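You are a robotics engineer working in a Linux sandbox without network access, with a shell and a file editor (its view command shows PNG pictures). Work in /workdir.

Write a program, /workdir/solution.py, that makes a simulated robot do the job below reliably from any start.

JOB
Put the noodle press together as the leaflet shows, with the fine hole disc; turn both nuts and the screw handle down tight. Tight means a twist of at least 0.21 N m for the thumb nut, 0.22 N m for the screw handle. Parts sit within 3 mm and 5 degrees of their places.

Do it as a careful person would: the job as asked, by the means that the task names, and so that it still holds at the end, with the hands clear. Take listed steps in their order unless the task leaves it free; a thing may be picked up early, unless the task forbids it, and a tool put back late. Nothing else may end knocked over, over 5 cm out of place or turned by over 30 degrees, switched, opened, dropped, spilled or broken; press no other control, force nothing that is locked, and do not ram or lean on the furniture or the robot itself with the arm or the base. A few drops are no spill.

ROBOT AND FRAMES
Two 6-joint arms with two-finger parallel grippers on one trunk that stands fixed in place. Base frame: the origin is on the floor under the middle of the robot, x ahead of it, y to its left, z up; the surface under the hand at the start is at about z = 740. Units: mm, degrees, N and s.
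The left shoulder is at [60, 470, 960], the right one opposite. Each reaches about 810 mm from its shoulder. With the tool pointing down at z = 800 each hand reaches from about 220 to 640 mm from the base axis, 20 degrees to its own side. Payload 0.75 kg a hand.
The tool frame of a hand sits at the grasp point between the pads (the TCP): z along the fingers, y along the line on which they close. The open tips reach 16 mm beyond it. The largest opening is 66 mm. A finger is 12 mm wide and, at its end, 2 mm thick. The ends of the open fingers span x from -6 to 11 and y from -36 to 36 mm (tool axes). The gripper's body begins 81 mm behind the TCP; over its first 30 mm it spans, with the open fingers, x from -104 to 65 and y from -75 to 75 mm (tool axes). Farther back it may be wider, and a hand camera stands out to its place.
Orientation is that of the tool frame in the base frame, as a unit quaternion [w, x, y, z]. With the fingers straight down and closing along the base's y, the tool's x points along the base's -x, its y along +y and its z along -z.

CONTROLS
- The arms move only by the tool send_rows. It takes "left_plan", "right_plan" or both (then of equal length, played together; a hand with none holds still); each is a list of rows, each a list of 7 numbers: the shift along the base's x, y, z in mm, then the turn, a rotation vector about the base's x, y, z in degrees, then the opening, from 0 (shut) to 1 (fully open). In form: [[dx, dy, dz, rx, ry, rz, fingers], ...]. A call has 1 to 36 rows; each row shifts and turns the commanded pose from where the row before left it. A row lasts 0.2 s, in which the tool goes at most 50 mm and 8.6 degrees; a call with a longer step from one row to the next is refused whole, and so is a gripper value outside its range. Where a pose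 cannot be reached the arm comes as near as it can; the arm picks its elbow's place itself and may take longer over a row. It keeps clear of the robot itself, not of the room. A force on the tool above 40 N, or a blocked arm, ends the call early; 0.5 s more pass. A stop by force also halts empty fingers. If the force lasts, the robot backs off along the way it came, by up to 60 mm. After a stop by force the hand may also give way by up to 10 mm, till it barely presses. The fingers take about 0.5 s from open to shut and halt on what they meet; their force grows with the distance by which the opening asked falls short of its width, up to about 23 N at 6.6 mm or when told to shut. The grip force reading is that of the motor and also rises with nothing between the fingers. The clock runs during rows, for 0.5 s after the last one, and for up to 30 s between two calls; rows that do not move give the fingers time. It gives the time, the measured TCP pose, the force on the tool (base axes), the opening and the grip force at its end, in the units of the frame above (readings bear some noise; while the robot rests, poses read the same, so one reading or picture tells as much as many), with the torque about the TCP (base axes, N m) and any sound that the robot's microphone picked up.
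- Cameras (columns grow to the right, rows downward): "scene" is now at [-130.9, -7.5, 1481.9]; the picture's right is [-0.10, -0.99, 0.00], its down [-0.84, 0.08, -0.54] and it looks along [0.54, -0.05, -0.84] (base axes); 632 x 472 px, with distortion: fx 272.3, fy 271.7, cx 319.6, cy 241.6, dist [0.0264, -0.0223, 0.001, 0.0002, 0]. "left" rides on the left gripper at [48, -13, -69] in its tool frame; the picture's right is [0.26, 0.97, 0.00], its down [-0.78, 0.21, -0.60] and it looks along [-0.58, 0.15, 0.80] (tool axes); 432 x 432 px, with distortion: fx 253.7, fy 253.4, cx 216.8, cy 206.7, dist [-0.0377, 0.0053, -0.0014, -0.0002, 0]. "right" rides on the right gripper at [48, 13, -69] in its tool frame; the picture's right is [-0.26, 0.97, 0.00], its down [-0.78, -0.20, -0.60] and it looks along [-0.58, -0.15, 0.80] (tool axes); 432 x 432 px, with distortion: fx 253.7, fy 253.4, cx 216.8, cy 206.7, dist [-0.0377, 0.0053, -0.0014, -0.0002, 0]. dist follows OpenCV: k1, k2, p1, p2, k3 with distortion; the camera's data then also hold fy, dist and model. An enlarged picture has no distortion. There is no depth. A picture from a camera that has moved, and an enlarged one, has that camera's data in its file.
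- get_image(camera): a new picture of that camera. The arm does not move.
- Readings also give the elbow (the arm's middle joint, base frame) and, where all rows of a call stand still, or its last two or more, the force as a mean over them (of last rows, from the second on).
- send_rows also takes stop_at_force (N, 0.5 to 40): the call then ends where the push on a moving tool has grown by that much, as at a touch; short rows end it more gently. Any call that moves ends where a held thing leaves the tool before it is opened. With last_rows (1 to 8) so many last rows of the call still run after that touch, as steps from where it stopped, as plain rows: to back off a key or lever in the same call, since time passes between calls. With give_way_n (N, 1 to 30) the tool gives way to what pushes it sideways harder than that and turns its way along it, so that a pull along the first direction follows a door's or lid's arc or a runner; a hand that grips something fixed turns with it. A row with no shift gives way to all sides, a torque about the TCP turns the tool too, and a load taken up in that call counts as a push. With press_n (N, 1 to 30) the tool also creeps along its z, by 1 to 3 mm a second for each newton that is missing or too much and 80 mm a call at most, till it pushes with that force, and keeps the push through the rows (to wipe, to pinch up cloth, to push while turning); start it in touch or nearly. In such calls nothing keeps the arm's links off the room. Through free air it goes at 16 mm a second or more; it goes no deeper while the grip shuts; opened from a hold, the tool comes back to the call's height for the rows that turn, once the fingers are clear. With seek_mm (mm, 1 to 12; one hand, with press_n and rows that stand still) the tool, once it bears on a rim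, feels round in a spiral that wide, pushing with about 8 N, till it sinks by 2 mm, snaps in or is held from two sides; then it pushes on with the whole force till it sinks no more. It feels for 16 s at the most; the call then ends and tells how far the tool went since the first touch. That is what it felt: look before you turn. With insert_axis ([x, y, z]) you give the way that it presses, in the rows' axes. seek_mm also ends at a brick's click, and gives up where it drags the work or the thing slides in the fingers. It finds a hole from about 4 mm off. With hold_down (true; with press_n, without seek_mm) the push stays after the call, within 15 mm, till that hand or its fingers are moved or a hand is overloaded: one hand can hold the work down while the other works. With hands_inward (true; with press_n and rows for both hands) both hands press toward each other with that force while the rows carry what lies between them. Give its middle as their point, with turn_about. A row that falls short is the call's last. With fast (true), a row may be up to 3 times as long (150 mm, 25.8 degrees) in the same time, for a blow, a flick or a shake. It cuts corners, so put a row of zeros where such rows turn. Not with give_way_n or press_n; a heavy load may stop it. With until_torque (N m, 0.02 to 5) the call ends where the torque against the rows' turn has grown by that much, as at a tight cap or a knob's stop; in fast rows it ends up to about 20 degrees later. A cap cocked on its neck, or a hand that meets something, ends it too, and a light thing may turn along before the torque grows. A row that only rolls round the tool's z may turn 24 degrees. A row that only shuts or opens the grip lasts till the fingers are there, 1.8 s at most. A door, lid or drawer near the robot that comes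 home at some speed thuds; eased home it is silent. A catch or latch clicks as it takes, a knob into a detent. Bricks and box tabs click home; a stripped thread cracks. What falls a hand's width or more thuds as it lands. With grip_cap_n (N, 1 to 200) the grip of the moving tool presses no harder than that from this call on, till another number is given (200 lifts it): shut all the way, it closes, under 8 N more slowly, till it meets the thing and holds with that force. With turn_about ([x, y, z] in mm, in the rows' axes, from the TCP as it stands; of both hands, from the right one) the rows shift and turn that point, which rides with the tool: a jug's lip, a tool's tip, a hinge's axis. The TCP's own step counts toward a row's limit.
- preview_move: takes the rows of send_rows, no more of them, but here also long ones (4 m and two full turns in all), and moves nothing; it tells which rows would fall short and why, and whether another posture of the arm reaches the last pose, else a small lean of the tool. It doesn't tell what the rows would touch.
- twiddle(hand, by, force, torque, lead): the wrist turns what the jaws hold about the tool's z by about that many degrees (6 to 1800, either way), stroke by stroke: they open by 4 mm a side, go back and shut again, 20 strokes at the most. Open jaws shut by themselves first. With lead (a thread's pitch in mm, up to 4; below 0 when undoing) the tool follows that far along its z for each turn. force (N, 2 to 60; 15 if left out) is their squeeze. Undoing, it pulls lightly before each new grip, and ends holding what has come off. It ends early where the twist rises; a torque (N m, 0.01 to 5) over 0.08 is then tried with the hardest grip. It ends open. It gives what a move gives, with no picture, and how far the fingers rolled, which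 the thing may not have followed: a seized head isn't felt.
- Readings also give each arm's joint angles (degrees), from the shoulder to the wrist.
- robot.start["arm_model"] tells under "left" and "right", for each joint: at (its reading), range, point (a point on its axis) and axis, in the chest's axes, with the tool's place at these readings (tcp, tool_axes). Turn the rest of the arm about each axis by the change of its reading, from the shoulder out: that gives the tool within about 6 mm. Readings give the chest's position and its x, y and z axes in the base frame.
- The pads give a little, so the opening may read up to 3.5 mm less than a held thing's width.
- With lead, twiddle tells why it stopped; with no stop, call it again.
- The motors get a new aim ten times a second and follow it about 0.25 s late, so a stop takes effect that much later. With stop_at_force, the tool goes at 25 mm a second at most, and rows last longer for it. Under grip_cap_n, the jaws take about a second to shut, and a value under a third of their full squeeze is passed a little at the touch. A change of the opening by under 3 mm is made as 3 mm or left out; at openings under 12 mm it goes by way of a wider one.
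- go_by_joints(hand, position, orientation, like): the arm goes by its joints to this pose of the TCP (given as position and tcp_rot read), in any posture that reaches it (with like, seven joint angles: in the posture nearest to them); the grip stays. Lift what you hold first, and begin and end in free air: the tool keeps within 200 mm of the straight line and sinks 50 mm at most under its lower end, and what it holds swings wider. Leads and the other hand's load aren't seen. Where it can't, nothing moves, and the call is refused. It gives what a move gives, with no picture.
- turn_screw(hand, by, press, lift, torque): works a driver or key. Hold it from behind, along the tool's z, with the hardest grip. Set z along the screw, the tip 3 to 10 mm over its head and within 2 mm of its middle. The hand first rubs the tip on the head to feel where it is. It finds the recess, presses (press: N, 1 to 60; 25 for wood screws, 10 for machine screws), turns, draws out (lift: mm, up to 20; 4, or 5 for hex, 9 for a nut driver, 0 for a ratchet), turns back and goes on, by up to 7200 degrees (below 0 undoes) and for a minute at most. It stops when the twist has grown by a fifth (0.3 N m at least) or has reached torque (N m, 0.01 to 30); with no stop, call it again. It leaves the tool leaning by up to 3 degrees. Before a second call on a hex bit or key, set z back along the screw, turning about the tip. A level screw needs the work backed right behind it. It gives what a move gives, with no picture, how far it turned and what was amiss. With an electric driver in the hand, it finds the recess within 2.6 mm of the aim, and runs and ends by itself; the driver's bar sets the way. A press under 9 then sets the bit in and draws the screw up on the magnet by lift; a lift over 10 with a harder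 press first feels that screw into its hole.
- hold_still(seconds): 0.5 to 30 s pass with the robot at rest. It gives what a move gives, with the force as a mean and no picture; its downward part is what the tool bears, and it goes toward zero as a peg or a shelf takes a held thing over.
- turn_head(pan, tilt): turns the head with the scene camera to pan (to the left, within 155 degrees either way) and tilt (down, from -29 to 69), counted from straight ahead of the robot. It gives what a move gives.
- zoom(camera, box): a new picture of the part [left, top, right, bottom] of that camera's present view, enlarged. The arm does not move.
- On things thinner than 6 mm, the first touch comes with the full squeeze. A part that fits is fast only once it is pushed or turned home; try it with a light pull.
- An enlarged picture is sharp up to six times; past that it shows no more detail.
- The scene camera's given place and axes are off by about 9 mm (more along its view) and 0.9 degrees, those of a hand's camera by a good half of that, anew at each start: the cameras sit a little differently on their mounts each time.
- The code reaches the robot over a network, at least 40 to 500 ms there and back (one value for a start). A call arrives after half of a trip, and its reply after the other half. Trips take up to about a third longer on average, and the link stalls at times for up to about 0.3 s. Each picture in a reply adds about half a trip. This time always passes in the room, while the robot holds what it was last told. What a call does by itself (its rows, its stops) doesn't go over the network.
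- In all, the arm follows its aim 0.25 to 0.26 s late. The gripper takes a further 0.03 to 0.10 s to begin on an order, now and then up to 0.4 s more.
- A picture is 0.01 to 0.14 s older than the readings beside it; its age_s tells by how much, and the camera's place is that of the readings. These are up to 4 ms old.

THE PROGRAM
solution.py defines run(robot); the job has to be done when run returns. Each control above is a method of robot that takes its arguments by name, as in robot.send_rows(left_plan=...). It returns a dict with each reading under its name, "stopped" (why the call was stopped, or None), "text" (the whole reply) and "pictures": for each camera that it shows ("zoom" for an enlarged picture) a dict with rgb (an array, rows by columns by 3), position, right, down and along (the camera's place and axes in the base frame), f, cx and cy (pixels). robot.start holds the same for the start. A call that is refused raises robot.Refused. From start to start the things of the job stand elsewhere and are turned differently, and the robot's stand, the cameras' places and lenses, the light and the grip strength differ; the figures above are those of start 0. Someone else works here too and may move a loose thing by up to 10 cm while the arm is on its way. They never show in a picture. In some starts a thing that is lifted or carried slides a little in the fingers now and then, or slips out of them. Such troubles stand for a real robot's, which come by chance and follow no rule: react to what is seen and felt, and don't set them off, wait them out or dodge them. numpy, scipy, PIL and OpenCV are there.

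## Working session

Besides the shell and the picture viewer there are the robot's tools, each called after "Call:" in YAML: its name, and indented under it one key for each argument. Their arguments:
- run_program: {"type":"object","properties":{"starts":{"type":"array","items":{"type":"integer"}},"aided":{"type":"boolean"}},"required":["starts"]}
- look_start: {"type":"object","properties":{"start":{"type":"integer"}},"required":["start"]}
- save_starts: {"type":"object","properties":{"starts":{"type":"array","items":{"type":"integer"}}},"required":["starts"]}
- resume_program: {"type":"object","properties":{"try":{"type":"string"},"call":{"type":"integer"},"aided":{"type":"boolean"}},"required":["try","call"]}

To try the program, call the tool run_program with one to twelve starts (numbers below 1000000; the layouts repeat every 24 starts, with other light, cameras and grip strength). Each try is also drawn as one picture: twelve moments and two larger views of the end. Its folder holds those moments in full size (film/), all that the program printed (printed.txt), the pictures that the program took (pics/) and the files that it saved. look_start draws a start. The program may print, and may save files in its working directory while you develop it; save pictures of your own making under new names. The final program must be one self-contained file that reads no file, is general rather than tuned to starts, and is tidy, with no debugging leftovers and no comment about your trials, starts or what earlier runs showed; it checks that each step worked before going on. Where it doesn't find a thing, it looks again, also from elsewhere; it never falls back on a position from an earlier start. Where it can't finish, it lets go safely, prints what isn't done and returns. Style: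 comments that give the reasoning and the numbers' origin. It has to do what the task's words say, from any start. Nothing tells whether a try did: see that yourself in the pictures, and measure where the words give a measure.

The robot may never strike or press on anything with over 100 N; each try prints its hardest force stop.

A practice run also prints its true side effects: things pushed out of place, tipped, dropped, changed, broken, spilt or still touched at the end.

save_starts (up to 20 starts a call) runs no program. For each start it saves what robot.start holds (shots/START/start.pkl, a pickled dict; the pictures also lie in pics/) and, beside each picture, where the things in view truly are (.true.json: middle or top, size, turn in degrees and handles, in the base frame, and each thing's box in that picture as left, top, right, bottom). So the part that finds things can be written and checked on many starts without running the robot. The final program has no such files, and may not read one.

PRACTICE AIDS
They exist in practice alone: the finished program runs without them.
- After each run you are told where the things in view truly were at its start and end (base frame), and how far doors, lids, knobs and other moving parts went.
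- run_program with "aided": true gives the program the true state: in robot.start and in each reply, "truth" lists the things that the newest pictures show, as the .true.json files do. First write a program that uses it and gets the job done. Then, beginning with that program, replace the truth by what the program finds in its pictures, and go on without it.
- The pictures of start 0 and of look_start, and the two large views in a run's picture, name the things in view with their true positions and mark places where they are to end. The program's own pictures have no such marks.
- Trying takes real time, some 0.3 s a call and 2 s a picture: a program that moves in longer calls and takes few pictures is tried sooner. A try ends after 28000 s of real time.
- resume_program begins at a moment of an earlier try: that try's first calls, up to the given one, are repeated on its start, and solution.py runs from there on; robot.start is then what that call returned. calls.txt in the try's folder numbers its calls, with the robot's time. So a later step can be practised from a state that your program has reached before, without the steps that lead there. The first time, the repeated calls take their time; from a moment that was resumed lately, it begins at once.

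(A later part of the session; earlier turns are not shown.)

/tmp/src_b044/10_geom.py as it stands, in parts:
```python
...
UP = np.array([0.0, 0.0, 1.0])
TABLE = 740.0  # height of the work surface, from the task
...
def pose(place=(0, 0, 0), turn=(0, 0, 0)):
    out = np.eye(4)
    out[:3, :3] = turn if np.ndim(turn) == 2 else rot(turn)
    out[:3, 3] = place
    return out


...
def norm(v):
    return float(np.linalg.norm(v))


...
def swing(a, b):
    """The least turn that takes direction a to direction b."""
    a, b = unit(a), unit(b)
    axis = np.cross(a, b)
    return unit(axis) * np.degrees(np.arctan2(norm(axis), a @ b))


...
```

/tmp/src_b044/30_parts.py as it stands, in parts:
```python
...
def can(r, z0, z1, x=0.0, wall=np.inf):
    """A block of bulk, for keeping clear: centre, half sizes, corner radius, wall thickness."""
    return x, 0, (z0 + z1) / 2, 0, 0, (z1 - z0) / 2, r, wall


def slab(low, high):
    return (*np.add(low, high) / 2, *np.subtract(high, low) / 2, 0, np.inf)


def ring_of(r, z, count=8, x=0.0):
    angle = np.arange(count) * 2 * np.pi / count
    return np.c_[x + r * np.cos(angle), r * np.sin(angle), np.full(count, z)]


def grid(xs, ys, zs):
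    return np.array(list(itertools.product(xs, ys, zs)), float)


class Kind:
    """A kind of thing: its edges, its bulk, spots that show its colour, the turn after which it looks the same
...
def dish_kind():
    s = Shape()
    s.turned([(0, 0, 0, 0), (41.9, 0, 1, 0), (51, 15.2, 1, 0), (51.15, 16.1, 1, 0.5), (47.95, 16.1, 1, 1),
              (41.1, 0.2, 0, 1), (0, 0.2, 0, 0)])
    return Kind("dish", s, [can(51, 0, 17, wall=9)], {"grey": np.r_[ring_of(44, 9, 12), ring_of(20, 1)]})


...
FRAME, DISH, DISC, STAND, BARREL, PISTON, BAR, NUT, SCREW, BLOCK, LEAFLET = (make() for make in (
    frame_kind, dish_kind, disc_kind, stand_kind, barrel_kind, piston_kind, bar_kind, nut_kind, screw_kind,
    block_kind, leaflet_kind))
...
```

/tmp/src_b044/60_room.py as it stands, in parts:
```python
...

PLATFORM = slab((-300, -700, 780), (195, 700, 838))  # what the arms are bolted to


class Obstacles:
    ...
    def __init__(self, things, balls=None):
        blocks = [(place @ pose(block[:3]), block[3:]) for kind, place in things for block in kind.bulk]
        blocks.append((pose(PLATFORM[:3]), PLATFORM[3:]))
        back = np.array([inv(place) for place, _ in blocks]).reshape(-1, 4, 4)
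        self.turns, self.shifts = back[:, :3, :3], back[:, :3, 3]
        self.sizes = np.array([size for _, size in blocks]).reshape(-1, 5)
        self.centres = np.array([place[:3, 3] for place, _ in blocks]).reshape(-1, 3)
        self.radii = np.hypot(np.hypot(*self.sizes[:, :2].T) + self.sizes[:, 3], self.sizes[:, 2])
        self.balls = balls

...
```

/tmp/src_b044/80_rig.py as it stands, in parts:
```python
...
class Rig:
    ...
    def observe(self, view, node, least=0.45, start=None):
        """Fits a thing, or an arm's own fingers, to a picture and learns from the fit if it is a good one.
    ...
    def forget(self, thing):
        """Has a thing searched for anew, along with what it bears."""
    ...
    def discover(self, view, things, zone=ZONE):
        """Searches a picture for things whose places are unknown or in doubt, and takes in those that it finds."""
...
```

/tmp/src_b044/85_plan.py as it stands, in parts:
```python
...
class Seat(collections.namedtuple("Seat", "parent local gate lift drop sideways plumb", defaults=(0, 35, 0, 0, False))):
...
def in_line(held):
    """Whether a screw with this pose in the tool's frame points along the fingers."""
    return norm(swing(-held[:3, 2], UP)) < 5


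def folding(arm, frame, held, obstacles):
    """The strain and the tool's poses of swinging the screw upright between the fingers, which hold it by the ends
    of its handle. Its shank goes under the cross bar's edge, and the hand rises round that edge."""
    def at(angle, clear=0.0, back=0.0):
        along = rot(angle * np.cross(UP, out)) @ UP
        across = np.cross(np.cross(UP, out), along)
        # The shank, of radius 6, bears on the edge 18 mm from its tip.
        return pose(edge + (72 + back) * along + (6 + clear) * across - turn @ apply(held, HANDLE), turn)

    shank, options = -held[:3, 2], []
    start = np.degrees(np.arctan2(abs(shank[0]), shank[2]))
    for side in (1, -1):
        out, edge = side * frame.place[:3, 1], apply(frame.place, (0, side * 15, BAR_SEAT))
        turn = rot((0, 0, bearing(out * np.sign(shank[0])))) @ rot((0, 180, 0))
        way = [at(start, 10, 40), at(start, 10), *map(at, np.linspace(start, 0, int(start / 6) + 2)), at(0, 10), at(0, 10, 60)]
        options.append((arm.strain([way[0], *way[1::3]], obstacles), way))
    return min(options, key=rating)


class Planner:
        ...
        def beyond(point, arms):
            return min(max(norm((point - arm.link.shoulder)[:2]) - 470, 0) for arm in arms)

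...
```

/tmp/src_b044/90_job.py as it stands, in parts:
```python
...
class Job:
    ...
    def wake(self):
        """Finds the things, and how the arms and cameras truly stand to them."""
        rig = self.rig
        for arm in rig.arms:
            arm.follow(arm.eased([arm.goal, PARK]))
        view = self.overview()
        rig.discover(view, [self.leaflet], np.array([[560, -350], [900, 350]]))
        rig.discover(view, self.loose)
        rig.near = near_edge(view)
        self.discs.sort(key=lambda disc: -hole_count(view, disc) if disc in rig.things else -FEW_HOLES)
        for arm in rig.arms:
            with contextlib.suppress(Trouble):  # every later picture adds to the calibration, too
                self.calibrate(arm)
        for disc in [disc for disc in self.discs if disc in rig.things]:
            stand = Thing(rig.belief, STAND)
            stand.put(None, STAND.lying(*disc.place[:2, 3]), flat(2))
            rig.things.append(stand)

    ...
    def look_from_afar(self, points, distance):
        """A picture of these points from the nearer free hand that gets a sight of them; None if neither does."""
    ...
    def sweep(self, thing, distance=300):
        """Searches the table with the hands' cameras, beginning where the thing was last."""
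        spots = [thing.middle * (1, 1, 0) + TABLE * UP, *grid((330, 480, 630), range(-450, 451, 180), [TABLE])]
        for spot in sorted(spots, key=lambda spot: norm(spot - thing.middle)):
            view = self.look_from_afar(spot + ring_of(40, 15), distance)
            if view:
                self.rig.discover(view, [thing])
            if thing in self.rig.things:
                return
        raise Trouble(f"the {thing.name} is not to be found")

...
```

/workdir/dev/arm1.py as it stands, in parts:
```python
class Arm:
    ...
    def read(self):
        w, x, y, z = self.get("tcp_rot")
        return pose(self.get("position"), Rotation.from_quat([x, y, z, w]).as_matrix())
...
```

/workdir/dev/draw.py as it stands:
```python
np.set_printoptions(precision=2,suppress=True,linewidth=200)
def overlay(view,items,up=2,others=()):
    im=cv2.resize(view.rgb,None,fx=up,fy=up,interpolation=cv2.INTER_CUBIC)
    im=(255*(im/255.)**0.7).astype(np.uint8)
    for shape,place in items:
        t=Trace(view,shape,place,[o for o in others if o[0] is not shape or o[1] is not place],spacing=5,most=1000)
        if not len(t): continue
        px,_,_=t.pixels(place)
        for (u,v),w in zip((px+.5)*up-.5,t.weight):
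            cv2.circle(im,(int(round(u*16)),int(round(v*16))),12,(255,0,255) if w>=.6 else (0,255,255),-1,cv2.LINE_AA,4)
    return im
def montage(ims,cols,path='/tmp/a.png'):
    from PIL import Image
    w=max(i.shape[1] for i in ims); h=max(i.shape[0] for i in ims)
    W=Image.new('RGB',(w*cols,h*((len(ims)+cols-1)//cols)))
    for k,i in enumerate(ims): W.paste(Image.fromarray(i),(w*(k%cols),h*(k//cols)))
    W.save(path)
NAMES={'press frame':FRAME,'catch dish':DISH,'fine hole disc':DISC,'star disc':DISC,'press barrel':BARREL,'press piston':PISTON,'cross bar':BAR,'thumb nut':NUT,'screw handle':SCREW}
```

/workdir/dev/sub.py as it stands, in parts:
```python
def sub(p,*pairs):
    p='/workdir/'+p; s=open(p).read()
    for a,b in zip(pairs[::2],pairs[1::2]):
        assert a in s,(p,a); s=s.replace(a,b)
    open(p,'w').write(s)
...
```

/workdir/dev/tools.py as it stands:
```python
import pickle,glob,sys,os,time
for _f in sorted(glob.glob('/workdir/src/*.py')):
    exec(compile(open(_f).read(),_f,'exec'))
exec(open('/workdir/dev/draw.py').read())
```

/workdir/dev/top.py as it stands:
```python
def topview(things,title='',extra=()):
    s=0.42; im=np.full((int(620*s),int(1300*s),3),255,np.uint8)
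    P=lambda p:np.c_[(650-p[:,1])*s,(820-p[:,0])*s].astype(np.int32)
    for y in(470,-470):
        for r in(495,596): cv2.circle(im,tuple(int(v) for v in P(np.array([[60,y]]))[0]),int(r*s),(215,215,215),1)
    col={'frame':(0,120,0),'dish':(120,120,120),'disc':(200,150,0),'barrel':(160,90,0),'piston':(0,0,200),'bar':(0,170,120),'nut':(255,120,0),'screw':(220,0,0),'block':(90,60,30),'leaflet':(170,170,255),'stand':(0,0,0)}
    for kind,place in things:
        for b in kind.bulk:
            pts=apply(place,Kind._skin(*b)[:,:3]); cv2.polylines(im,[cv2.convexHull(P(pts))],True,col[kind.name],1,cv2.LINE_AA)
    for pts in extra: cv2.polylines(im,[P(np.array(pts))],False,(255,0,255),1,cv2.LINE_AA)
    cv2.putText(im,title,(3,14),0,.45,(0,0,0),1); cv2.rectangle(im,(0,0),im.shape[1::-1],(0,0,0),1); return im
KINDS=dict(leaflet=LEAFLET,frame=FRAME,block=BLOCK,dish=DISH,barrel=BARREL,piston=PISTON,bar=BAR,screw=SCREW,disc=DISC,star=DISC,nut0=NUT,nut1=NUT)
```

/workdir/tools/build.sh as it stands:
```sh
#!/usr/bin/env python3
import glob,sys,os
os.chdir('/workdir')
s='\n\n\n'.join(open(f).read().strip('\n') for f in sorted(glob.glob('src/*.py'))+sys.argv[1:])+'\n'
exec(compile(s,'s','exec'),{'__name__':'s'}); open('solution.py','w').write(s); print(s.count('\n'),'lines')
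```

```bash
cd /workdir; awk '/checkpoint .* piston/{f=1} f' runs/044_start120/log.txt | grep -v -E "scene sees (frame|bar|screw|barrel|block|disc|first|second|dish)" | cut -c1-180 | head -120; cat src/75_find.py
```

```text
== checkpoint 501 piston t=816 cpu=205
[501 t=816] PICK piston right from [ 327.7 -209.3  740. ] tilt 0 w 17.8 back False
    [504] right sees piston  NO sc 0.01 n 383 sur 0.1 d [-0.1  0.8  0.   0.  -0.   0. ] err [102.6 -48.2 734.5] tilt 0.2/0
    [505] right sees piston  NO sc 0.08 n 222 sur 20.6 d [23.3 40.2  0.5  0.  -0.1 -0.1] err [102.6 -48.2 734.5] tilt 0.2/0
    [506] right sees piston  NO sc 0.05 n 312 sur 5.9 d [13.5 17.7  3.8  2.3  6.1  0. ] err [102.6 -48.2 734.5] tilt 0.2/0
[506 t=828]   FORGET piston [ 327.7 -209.3  740. ]
[506 t=828] TROUBLE the piston is not where it was
Trying again, as the piston is not where it was.
== checkpoint 522 piston t=834 cpu=221
    [525] right sees frame   ok sc 0.79 n 394 sur 0.8 d [-0.2  0.6  0.4  0.3  0.1  0. ] err [ 4.3  0.2 -0.2] tilt 0.1/0
    [525] right sees piston  NO sc 0.42 n 56 sur 0.2 d [-0.2  0.7  0.8 -1.2 -0.1 -0. ] err [105.1  69.2 813.8] tilt 0.4/0
[525 t=858]   SWEEP piston
    [529] right sees piston  ok sc 0.56 n 73 sur 0.0 d [ 0.3 -0.   0.   0.  -0.  -0.8] err [  77.8 -122.9  721.1] tilt 102.0/0
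  rehearsed None 5 0.0
  rehearsed ('left', 31) 5 inf
  rehearsed ('left', 35) 5 inf
  rehearsed ('left', 36) 5 inf
  rehearsed ('left', 39) 5 inf
  rehearsed ('left', 40) 5 inf
  rehearsed ('left', 41) 5 inf
  rehearsed ('right', 2) 5 inf
  rehearsed ('right', 6) 5 inf
  rehearsed ('right', 6) 5 inf
  rehearsed ('right', 10) 5 inf
  rehearsed ('right', 6) 5 inf
  rehearsed ('right', 14) 5 inf
  rehearsed ('right', 10) 5 inf
  rehearsed ('right', 10) 5 inf
  rehearsed ('right', 14) 5 inf
  rehearsed ('right', 14) 5 inf
  rehearsed ('right', 10) 5 inf
[529 t=871]   FORGET piston [ 308.8 -253.7  764.6]
[529 t=871]   SWEEP piston
    [531] right sees piston  ok sc 0.56 n 41 sur 0.0 d [-0.4 -0.4 -0.1 -0.   0.   0.5] err [424.4 216.2 721.1] tilt 102.0/0
[531 t=900] TROUBLE neither hand gets the piston to its place
Trying again, as neither hand gets the piston to its place.
    [547] scene sees piston  NO sc 0.45 n 70 sur 2.8 d [11.6  8.3  0.2  0.  -0.   0.4] err [424.4 216.3 721.1] tilt 102.0/0
== checkpoint 547 piston t=912 cpu=277
  rehearsed None 5 0.0
  rehearsed ('left', 31) 5 inf
  rehearsed ('left', 35) 5 inf
  rehearsed ('left', 36) 5 inf
  rehearsed ('left', 39) 5 inf
  rehearsed ('left', 40) 5 inf
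  rehearsed ('left', 41) 5 inf
  rehearsed ('right', 2) 5 inf
  rehearsed ('right', 6) 5 inf
  rehearsed ('right', 6) 5 inf
  rehearsed ('right', 10) 5 inf
  rehearsed ('right', 6) 5 inf
  rehearsed ('right', 14) 5 inf
  rehearsed ('right', 10) 5 inf
  rehearsed ('right', 10) 5 inf
  rehearsed ('right', 14) 5 inf
  rehearsed ('right', 14) 5 inf
  rehearsed ('right', 14) 5 inf
  rehearsed ('right', 14) 5 inf
[547 t=912]   FORGET piston [649.1  86.1 764.6]
[547 t=912]   SWEEP piston
    [550] left sees piston  ok sc 0.57 n 53 sur 0.0 d [ 1.   0.1 -0.1  0.   0.  -0.7] err [433.7 228.1 721.1] tilt 102.0/0
[550 t=952] TROUBLE neither hand gets the piston to its place
Trying again, as neither hand gets the piston to its place.
    [566] scene sees piston  NO sc 0.39 n 105 sur 0.8 d [-1.  -2.  -0.2  0.   0.   0.1] err [433.7 228.1 721.1] tilt 102.0/0
== checkpoint 566 piston t=963 cpu=312
  rehearsed None 5 0.0
  rehearsed ('left', 31) 5 inf
  rehearsed ('left', 35) 5 inf
  rehearsed ('left', 36) 5 inf
  rehearsed ('left', 39) 5 inf
  rehearsed ('left', 40) 5 inf
  rehearsed ('left', 41) 5 inf
  rehearsed ('right', 2) 5 inf
  rehearsed ('right', 6) 5 inf
  rehearsed ('right', 6) 5 inf
  rehearsed ('right', 10) 5 inf
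  rehearsed ('right', 6) 5 inf
  rehearsed ('right', 14) 5 inf
  rehearsed ('right', 10) 5 inf
  rehearsed ('right', 10) 5 inf
  rehearsed ('right', 14) 5 inf
  rehearsed ('right', 14) 5 inf
  rehearsed ('right', 14) 5 inf
  rehearsed ('right', 14) 5 inf
[566 t=963]   FORGET piston [664.1  97.5 764.6]
[566 t=963]   SWEEP piston
    [568] left sees piston  ok sc 0.54 n 43 sur 0.0 d [ 1.5 -2.9  0.1 -0.   0.  -0. ] err [443.2  91.1 734.5] tilt 0.0/0
[568 t=1002] TROUBLE neither hand gets the piston to its place
Trying again, as neither hand gets the piston to its place.
    [584] scene sees piston  ok sc 0.49 n 96 sur 4.1 d [-1.4 -7.5 -0.6  0.   0.  -0. ] err [442.1  84.4 734.5] tilt 0.0/0
== checkpoint 584 piston t=1014 cpu=336
[584 t=1014] PICK piston right from [667.1 -76.6 740. ] tilt 50 w 17.8 back False
    [587] right sees piston  NO sc 0.28 n 243 sur 4.5 d [ 4.7 -1.9  0.8 -0.  -0.1  0.1] err [442.1  84.4 734.5] tilt 0.0/0
    [588] right sees piston  NO sc 0.38 n 225 sur 6.7 d [ 1.4 26.4 -0.   0.  -0.1  4.1] err [442.1  84.4 734.5] tilt 0.0/0
    [589] right sees piston  NO sc 0.39 n 243 sur 2.9 d [ -2.9   6.7  -0.2 -10.8  -1.6   0.8] err [442.1  84.4 734.5] tilt 0.0/0
[589 t=1029]   FORGET piston [667.1 -76.6 740. ]
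[589 t=1029] TROUBLE the piston is not where it was
Trying again, as the piston is not where it was.
== checkpoint 606 piston t=1045 cpu=351
    [609] right sees frame   ok sc 0.75 n 399 sur 0.7 d [0.  0.8 0.4 0.2 0.1 0. ] err [ 4.3  0.3 -0.3] tilt 0.1/0
    [609] right sees piston  NO sc 0.50 n 62 sur 5.4 d [-5.6 -0.4 -1.3  1.1 -5.5  0.2] err [105.1  69.2 813.7] tilt 0.4/0
[609 t=1068]   SWEEP piston
    [616] left sees piston  ok sc 0.56 n 40 sur 0.0 d [ 0.5 -0.4  0.  -0.  -0.  -0.6] err [431.5 155.9 721.1] tilt 102.0/0
  rehearsed None 5 0.0
  rehearsed ('left', 31) 5 inf
  rehearsed ('left', 35) 5 inf
  rehearsed ('left', 36) 5 inf
  rehearsed ('left', 39) 5 inf
  rehearsed ('left', 40) 5 inf
  rehearsed ('left', 41) 5 inf
  rehearsed ('right', 2) 5 inf
  rehearsed ('right', 6) 5 inf
  rehearsed ('right', 6) 5 inf
  rehearsed ('right', 10) 5 inf
  rehearsed ('right', 6) 5 inf
  rehearsed ('right', 14) 5 inf
  rehearsed ('right', 10) 5 inf
  rehearsed ('right', 10) 5 inf
  rehearsed ('right', 14) 5 inf
  rehearsed ('right', 14) 5 inf
  rehearsed ('right', 14) 5 inf
# ---------------------------------------------------------------- finding things anywhere on the table

ZONE = np.array([[220, -640], [760, 640]])  # the part of the table that the arms can work on


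def colours(view):
    """Masks for the parts' colours, judged against the table's white in the same picture."""
    smooth = cv2.blur(view.rgb, (3, 3))
    pixel = view.project(grid(np.arange(340, 620, 12), np.arange(-600, 600, 12), [TABLE]))
    pixel = pixel[view.inside(pixel)]
    table = view.sample(pixel, smooth) if len(pixel) > 50 else smooth[::9, ::9].reshape(-1, 3)
    white = table[table.sum(1) >= np.quantile(table.sum(1), 0.6)].mean(0).astype(np.float32) + 2
    red, green, blue = ((smooth[..., k] + np.float32(2)) / white[k] for k in range(3))
    # Red and blue over green are about 0.7 and 0.8 for the paint, 1.4 and 0.3 for brass and wood,
    # and 1.8 and 0.7 for the handle.
    masks = {"green": red < 0.88 * green, "brass": (blue < 0.58 * green) & (red > 1.05 * green),
             "red": (red > 1.4 * green) & (blue > 0.45 * green)}
    return {**masks, "grey": ~(masks["green"] | masks["brass"] | masks["red"])}


def near_edge(view):
    """The x at which the white top begins."""
    xs = np.arange(ZONE[0, 0], 450, 3.0)
    blue = view.sample(view.project(grid(xs, np.arange(-450, 451, 30), [TABLE])).reshape(len(xs), -1, 2))[..., 2]
    level = np.quantile(blue, 0.6, axis=1)
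    return xs[np.argmax(level > 0.85 * level.max())]


def colour_share(view, masks, kind, place, offsets=np.zeros((1, 3))):
    """The share of a kind's spots that show their colour (for its worst colour), at each shifted place."""
    shares = []
    for colour, spots in kind.underside if place[2, 2] < -0.5 else kind.spots:
        u, v = view.project(apply(place, spots) + offsets[:, None]).astype(int).transpose(2, 0, 1)
        inside = (u >= 0) & (u < view.width) & (v >= 0) & (v < view.height)
        shares.append((masks[colour][v * inside, u * inside] & inside).mean(1))
    return np.min(shares, 0)


def scan(view, masks, kind, lies, ground, blockers, zone):
    """Tries a kind at every place in the zone, in each of these lies; gives the likely poses, the best first.
    ground tells the height of what it would lie on."""
    cell = 0.2 * (view.eye[2] - TABLE) + 20
    found = []
    for x, y in itertools.product(*(np.arange(a + cell / 2, b + cell / 2, cell) for a, b in zone.T)):
        centre = np.array([x, y, TABLE])
        if view.local(centre)[2] < 60 or not view.inside(view.project(centre), -cell * view.scale(centre) / 2):
            continue
        # Coarse enough that the thing spans some 60 pixels; steps of two of those, or 6 degrees, still hit its edges.
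        shrink = int(np.clip(round(min(kind.shape.size, 260) * view.scale(centre) / 60), 1, 6))
        steps = np.arange(-cell / 2, cell / 2, 2 * shrink / view.scale(centre))
        offsets = grid(steps, steps, [0])
        offsets[:, 2] = ground(centre + offsets)
        for lie in lies:
            place = shifted(lie, centre)
            share = colour_share(view, masks, kind, place, offsets)
            some, share = offsets[share > 0.45], share[share > 0.45]
            if not len(some):
                continue
            place, some = shifted(place, some.mean(0)), some - some.mean(0)
            trace = Trace(view, kind.shape, place, spacing=2 * shrink, most=60, whole=True)
            maps = view.edge_maps(shrink)
            u, v = ((view.project(apply(place, trace.points) + some[:, None]) + 0.5) / shrink).astype(int).transpose(2, 0, 1)
            edges = maps[trace.directions(place), v.clip(0, maps.shape[1] - 1), u.clip(0, maps.shape[2] - 1)]
            score = edges @ trace.weight / trace.weight.sum() * (1 + share)
            for _ in range(2):
                best = score.argmax()
                found.append((score[best], shifted(place, some[best])))
                score[np.linalg.norm(some - some[best], axis=1) < 25] = 0
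    places = []
    for _, place in sorted(found, key=lambda item: -item[0]):
        if all(norm(gap(place, other) * (1, 1, 1, 0.2, 0.2, 0.2)) > 15 for other in places):
            spots = apply(place, np.vstack([spots for _, spots in kind.spots]))
            if hidden(spots, view.eye, blockers).mean() < 0.6:
                places.append(place)
                if len(places) == 8:
                    break
    return places


FEW_HOLES = 13  # the fine disc has 37, of which fingers and glare may hide half; the other has one star


def hole_count(view, disc):
    """How many dark holes a disc shows within its plain rim."""
    steps = np.arange(-24, 24, 0.25)
    face = view.sample(view.project(apply(disc.place, grid(steps, steps, [3]))).reshape(len(steps), -1, 2))
    face = face[..., 0] - face[..., 2]  # brass is far more red than blue; what shows through a hole is not
    # Holes of about 3 mm stand out as dips between blurs of 0.7 and 2 mm.
    dips = cv2.GaussianBlur(face, (0, 0), 8) - cv2.GaussianBlur(face, (0, 0), 3)
    radius = np.hypot(*np.meshgrid(steps, steps))
    deepest = (dips == cv2.dilate(dips, np.ones((13, 13)))) & (radius < 20)
    return int((dips[deepest] > 0.35 * dips[deepest].max()).sum())
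```

```bash
cd /workdir; cat > /tmp/e1.py <<'EOF'
exec(open('dev/sub.py').read())
sub('src/30_parts.py',
'''    return Kind("dish", s, [can(51, 0, 17, wall=9)], {"grey": np.r_[ring_of(44, 9, 12), ring_of(20, 1)]})''',
'''    bulk = [can(51, 0, 17, wall=9), *(can(r, 0, 0.5) for r in (8, 22, 36))]  # its wall, and its floor in rings
    return Kind("dish", s, bulk, {"grey": np.r_[ring_of(44, 9, 12), ring_of(20, 1)]})''')
sub('src/60_room.py',
'''PLATFORM = slab((-300, -700, 780), (195, 700, 838))  # what the arms are bolted to
''',
'''PLATFORM = slab((-300, -700, 780), (195, 700, 838))  # what the arms are bolted to
BERTH = {PISTON: 4.0}  # more room round what a mere brush would topple
''',
'''        blocks = [(place @ pose(block[:3]), block[3:]) for kind, place in things for block in kind.bulk]
''',
'''        blocks = [(place @ pose(block[:3]), block[3:] + (0, 0, 0, BERTH.get(kind, 0), 0))
                  for kind, place in things for block in kind.bulk]
''')
sub('src/85_plan.py',
'''    return norm(swing(-held[:3, 2], UP)) < 5
''','''    return norm(swing(-held[:3, 2], UP)) < 8
''',
'''        way = [at(start, 10, 40), at(start, 10), *map(at, np.linspace(start, 0, int(start / 6) + 2)), at(0, 10), at(0, 10, 60)]
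''',
'''        # The soft arm gives way to the pads' friction by some 4 mm, so it aims that much beyond.
        arc = [at(angle) for angle in np.linspace(start, 0, int(start / 6) + 2)] + [at(0, -4)]
        way = [at(start, 10, 40), at(start, 10), *arc, at(0, 10), at(0, 10, 60)]
''')
sub('src/90_job.py',
'''        spots = [thing.middle * (1, 1, 0) + TABLE * UP, *grid((330, 480, 630), range(-450, 451, 180), [TABLE])]
        for spot in sorted(spots, key=lambda spot: norm(spot - thing.middle)):
            view = self.look_from_afar(spot + ring_of(40, 15), distance)
            if view:
                self.rig.discover(view, [thing])
            if thing in self.rig.things:
                return
''',
'''        rig = self.rig
        spots = [thing.middle * (1, 1, 0) + TABLE * UP, *grid((330, 480, 630), range(-450, 451, 180), [TABLE])]
        for spot in sorted(spots, key=lambda spot: norm(spot - thing.middle)):
            view = self.look_from_afar(spot + ring_of(40, 15), distance)
            if view:
                rig.discover(view, [thing])
            if thing in rig.things:
                # A print on the leaflet or an edge of something else may fit by chance, but not from two places.
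                view = self.look_from_afar(thing.outline, 0.8 * distance)
                if view is None or rig.observe(view, thing):
                    return
                rig.forget(thing)
''')
EOF
python3 /tmp/e1.py && cat dev/plantest.py | head -80; grep -n "bulk" src/*.py | grep -v "^src/30"
```

```text
# offline: run the planning logic on layouts, teleporting things
exec(open('/workdir/dev/tools.py').read()); exec(open('/workdir/dev/top.py').read())
exec(open('/workdir/dev/offl.py').read().split("def pano")[0].split('\n',2)[2])
LAY=pickle.load(open('/workdir/dev/lay.pkl','rb')); FK=Fake(24)
def setup(l):
    job=Job(FK); rig=job.rig
    for a in rig.arms: a.q=a.goal=PARK; a.correct(0)
    N=dict(leaflet=job.leaflet,frame=job.frame,block=job.block,dish=job.dish,barrel=job.barrel,piston=job.piston,bar=job.bar,screw=job.screw,disc=job.discs[0],star=job.discs[1],nut0=job.nuts[0],nut1=job.nuts[1])
    for k,t in N.items(): t.put(None,l[k],flat(1)); rig.things.append(t)
    for d in job.discs:
        s=Thing(rig.belief,STAND); s.put(None,STAND.lying(*d.place[:2,3]),flat(1)); rig.things.append(s)
    return job
def randlay(seed):
    r=np.random.default_rng(seed); l0=LAY[r.integers(12)]; l={k:l0[k] for k in('leaflet','block','disc','star')}
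    c=l0['leaflet'][1,3]; cy=l0['star'][1,3]-190; near=l0['star'][0,3]-25
    def fit(k,kind,xs,ys,room):
        for _ in range(2000):
            p=kind.lying(r.uniform(*xs),cy+r.uniform(*ys),r.uniform(0,360)); b=moved_balls(p,kind.balls)
            m=apply(p,kind.shape.middle)
            if b[:,0].min()>near-(15 if k!='screw' else 50) and abs(m[1])<545 and min(norm(m[:2]-(60,y)) for y in(470,-470))<720 and (inv(l['leaflet'])@[*m,1])[2]>40 and Obstacles([(KINDS[n],q) for n,q in l.items()]).room(b,False)>room: l[k]=p; return
        raise Exception(k)
    fit('frame',FRAME,(365,520),(-50,70),15); fit('dish',DISH,(420,620),(280,440),15); fit('bar',BAR,(390,630),(-420,-190),10); fit('screw',SCREW,(280,590),(-350,-40),10)
    fit('barrel',BARREL,(295,660),(-100,300),12); fit('piston',PISTON,(295,630),(-430,-50),12); fit('nut0',NUT,(305,650),(-350,50),10); fit('nut1',NUT,(305,650),(-350,50),10)
    return l
class Done(Exception): pass
def simulate(n):
    job=setup(LAY[n] if n<12 else randlay(n)); rig=job.rig; F=job.frame; t0=time.time(); out=[]; bad=[]
    rig.near=job.discs[1].place[0,3]-70; G=globals()
    def shift(m): out.append('%s>%d,%d %s%.0f'%(m.thing.name,*m.seat.place[:2,3],m.arm.hand[0],m.cost)); m.thing.put(None,m.seat.place,flat(1))
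    def carry(m,w):
        out.append('%s %s%.0f%s'%(m.thing.name,m.arm.hand[0],m.cost,'/t%.0f'%tilt_of(m.grip.hold@pose(turn=(180,0,0))) if m.thing.kind is DISH else '')); m.thing.put(m.seat.parent,m.seat.place,flat(1))
    def drag(rig,F,h): out.append('HAUL %s %d turn %.0f c%.0f'%(h.arm.hand,len(h.path)*10-10,wrap(yaw_of(h.path[-1])-yaw_of(h.path[0])),h.cost)); F.local=h.path[-1]
    def centre(rig,arm,dish,*a):
        o=list(Planner(rig,dish).options(rig.arms)); out.append('(re %s)'%('%.0f'%min(o,key=rating)[0] if o else 'NONE'))
        if not o: bad.append('no repinch%d'%len(job.done))
        if sum(rig.vantage(arm,dish.outline,230,r,but=dish) is not None for r in ((-30, 0, 30), (-150, -120, 120, 150), (-90, -60, 60, 90)))<2: bad.append('few views')
    _r=job.rehearse
    def reh(h=None):
        t=time.time(); r=_r(h)
        if os.environ.get('V'): print('   reh',h and (h.arm.hand,len(h.path),round(h.cost,1),h.path[-1][:2,3].round(),round(yaw_of(h.path[-1])),[t.name for t in h.in_way]),r[0],round(r[1],1),'%.0fs'%(time.time()-t),flush=True)
        return r
    job.rehearse=reh
    job.shift,job.carry,G['drag'],G['centre'],G['screw_home']=shift,carry,drag,centre,lambda *a:None
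    for k in range(40):
        if not job.pending(): break
        thing,seat,w=job.pending()[0]
        try:
            if job.advance(thing,seat,w):
                job.done.append(thing)
                if thing is job.screw: job.doubt_dish()
        except Trouble as t:
            bad.append(str(t)); cv2.imwrite('/tmp/f_%d.png'%n,topview(rig.layout(),'%d %s'%(n,bad),[[(rig.near,-650),(rig.near,650)],ring_of(60,0,5)[:,:2]+thing.middle[:2]])[...,::-1])
            if 'frame' in str(t): break
            thing.put(seat.parent,seat.place,flat(1))
    else: bad.append('LOOP')
    if bad or not os.environ.get('Q'): print(n,'%.0fs'%(time.time()-t0),bad,'; '.join(out),flush=True)
if __name__=='__main__':
  for n in map(int,sys.argv[1:]): simulate(n)
src/60_room.py:12:    """The table, the robot's platform, the bulk of some things, and some balls (the other arm)."""
src/60_room.py:16:                  for kind, place in things for block in kind.bulk]
src/70_arm.py:137:            # The bulky part of the hand is known less well than the fingers, and swings wider.
src/87_handle.py:11:                              for z in (thing.shape.middle[2], thing.kind.bulk[0, 2])]
```

```bash
cd /workdir; (OMP_NUM_THREADS=1 timeout 560 python3 dev/plantest.py 0 1 2 3 4 5 > /tmp/p1.txt 2>&1 &) ; OMP_NUM_THREADS=1 timeout 560 python3 dev/plantest.py 6 7 8 9 10 11 > /tmp/p2.txt 2>&1; sleep 5; cat /tmp/p1.txt /tmp/p2.txt
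```

```text
0 128s [] first nut>449,-315 r2; HAUL right 180 turn -47 c11; piston>315,-525 r1; dish>485,70 l13; dish r10/t44; (re 7); disc l5; barrel r2; piston r2; bar r1; first nut r1; second nut r2; screw r2; (re 7)
1 189s [] piston>505,-455 r2; HAUL right 220 turn 69 c17; dish>430,70 l13; dish r9/t44; (re 7); disc l5; barrel l5; piston r2; bar r8; first nut r2; second nut r2; screw r2; (re 7)
2 104s [] piston>450,-385 r2; screw>508,-533 r2; HAUL right 310 turn -84 c23; dish l9/t44; (re 7); disc l6; barrel l5; piston r2; bar r5; first nut>374,0 l8; first nut r2; second nut r2; screw r1; (re 7)
6 30s [] HAUL right 80 turn 32 c5; dish r9/t44; (re 7); disc r5; barrel r5; piston r3; bar r1; first nut r1; second nut>499,-455 r4; second nut r2; screw r2; (re 7)
7 84s [] HAUL right 30 turn 10 c4; dish l10/t44; (re 7); disc l6; barrel r3; piston r3; bar r2; first nut>484,-420 r3; first nut r1; second nut r2; screw r1; (re 7)
8 105s [] first nut>344,-455 r2; HAUL right 200 turn -16 c12; dish>380,105 l13; dish r9/t44; (re 7); disc l5; barrel l5; piston r3; bar r1; first nut r1; second nut r2; screw r1; (re 7)
9 151s [] dish>430,420 l6; HAUL left 190 turn -26 c10; dish l8/t44; (re 7); disc l3; barrel l2; piston l4; bar>359,0 r4; bar l2; first nut>324,0 r3; first nut l2; second nut>324,0 r3; second nut l1; screw l3; (re 7)
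10 88s [] piston>401,-455 r2; HAUL right 170 turn 0 c11; dish l10/t49; (re 7); disc l5; barrel l5; piston r2; bar r2; first nut r2; second nut r3; screw>433,-288 r10; screw r1; (re 7)
11 28s [] dish l8/t44; (re 7); disc l3; barrel l2; piston>280,35 r4; piston l2; bar>310,35 r4; bar l2; first nut>309,105 r4; first nut l1; second nut l2; screw>274,115 r3; screw l2; (re 7)
```

```bash
cd /workdir; cat /tmp/p1.txt | tail -3; tools/build.sh dev/harness.py dev/log.py && python3 tools/names.py 2>&1 | tail -5; python3 -c "import ast;ast.parse(open('solution.py').read())" && cp -r src /tmp/src_b045
```

```text
0 128s [] first nut>449,-315 r2; HAUL right 180 turn -47 c11; piston>315,-525 r1; dish>485,70 l13; dish r10/t44; (re 7); disc l5; barrel r2; piston r2; bar r1; first nut r1; second nut r2; screw r2; (re 7)
1 189s [] piston>505,-455 r2; HAUL right 220 turn 69 c17; dish>430,70 l13; dish r9/t44; (re 7); disc l5; barrel l5; piston r2; bar r8; first nut r2; second nut r2; screw r2; (re 7)
2 104s [] piston>450,-385 r2; screw>508,-533 r2; HAUL right 310 turn -84 c23; dish l9/t44; (re 7); disc l6; barrel l5; piston r2; bar r5; first nut>374,0 l8; first nut r2; second nut r2; screw r1; (re 7)
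3087 lines
unused local pads in look_at_load
unused local blockers in look_at_load
unused local height in set_down
undefined NAMES in observe
undefined JOB in run
```

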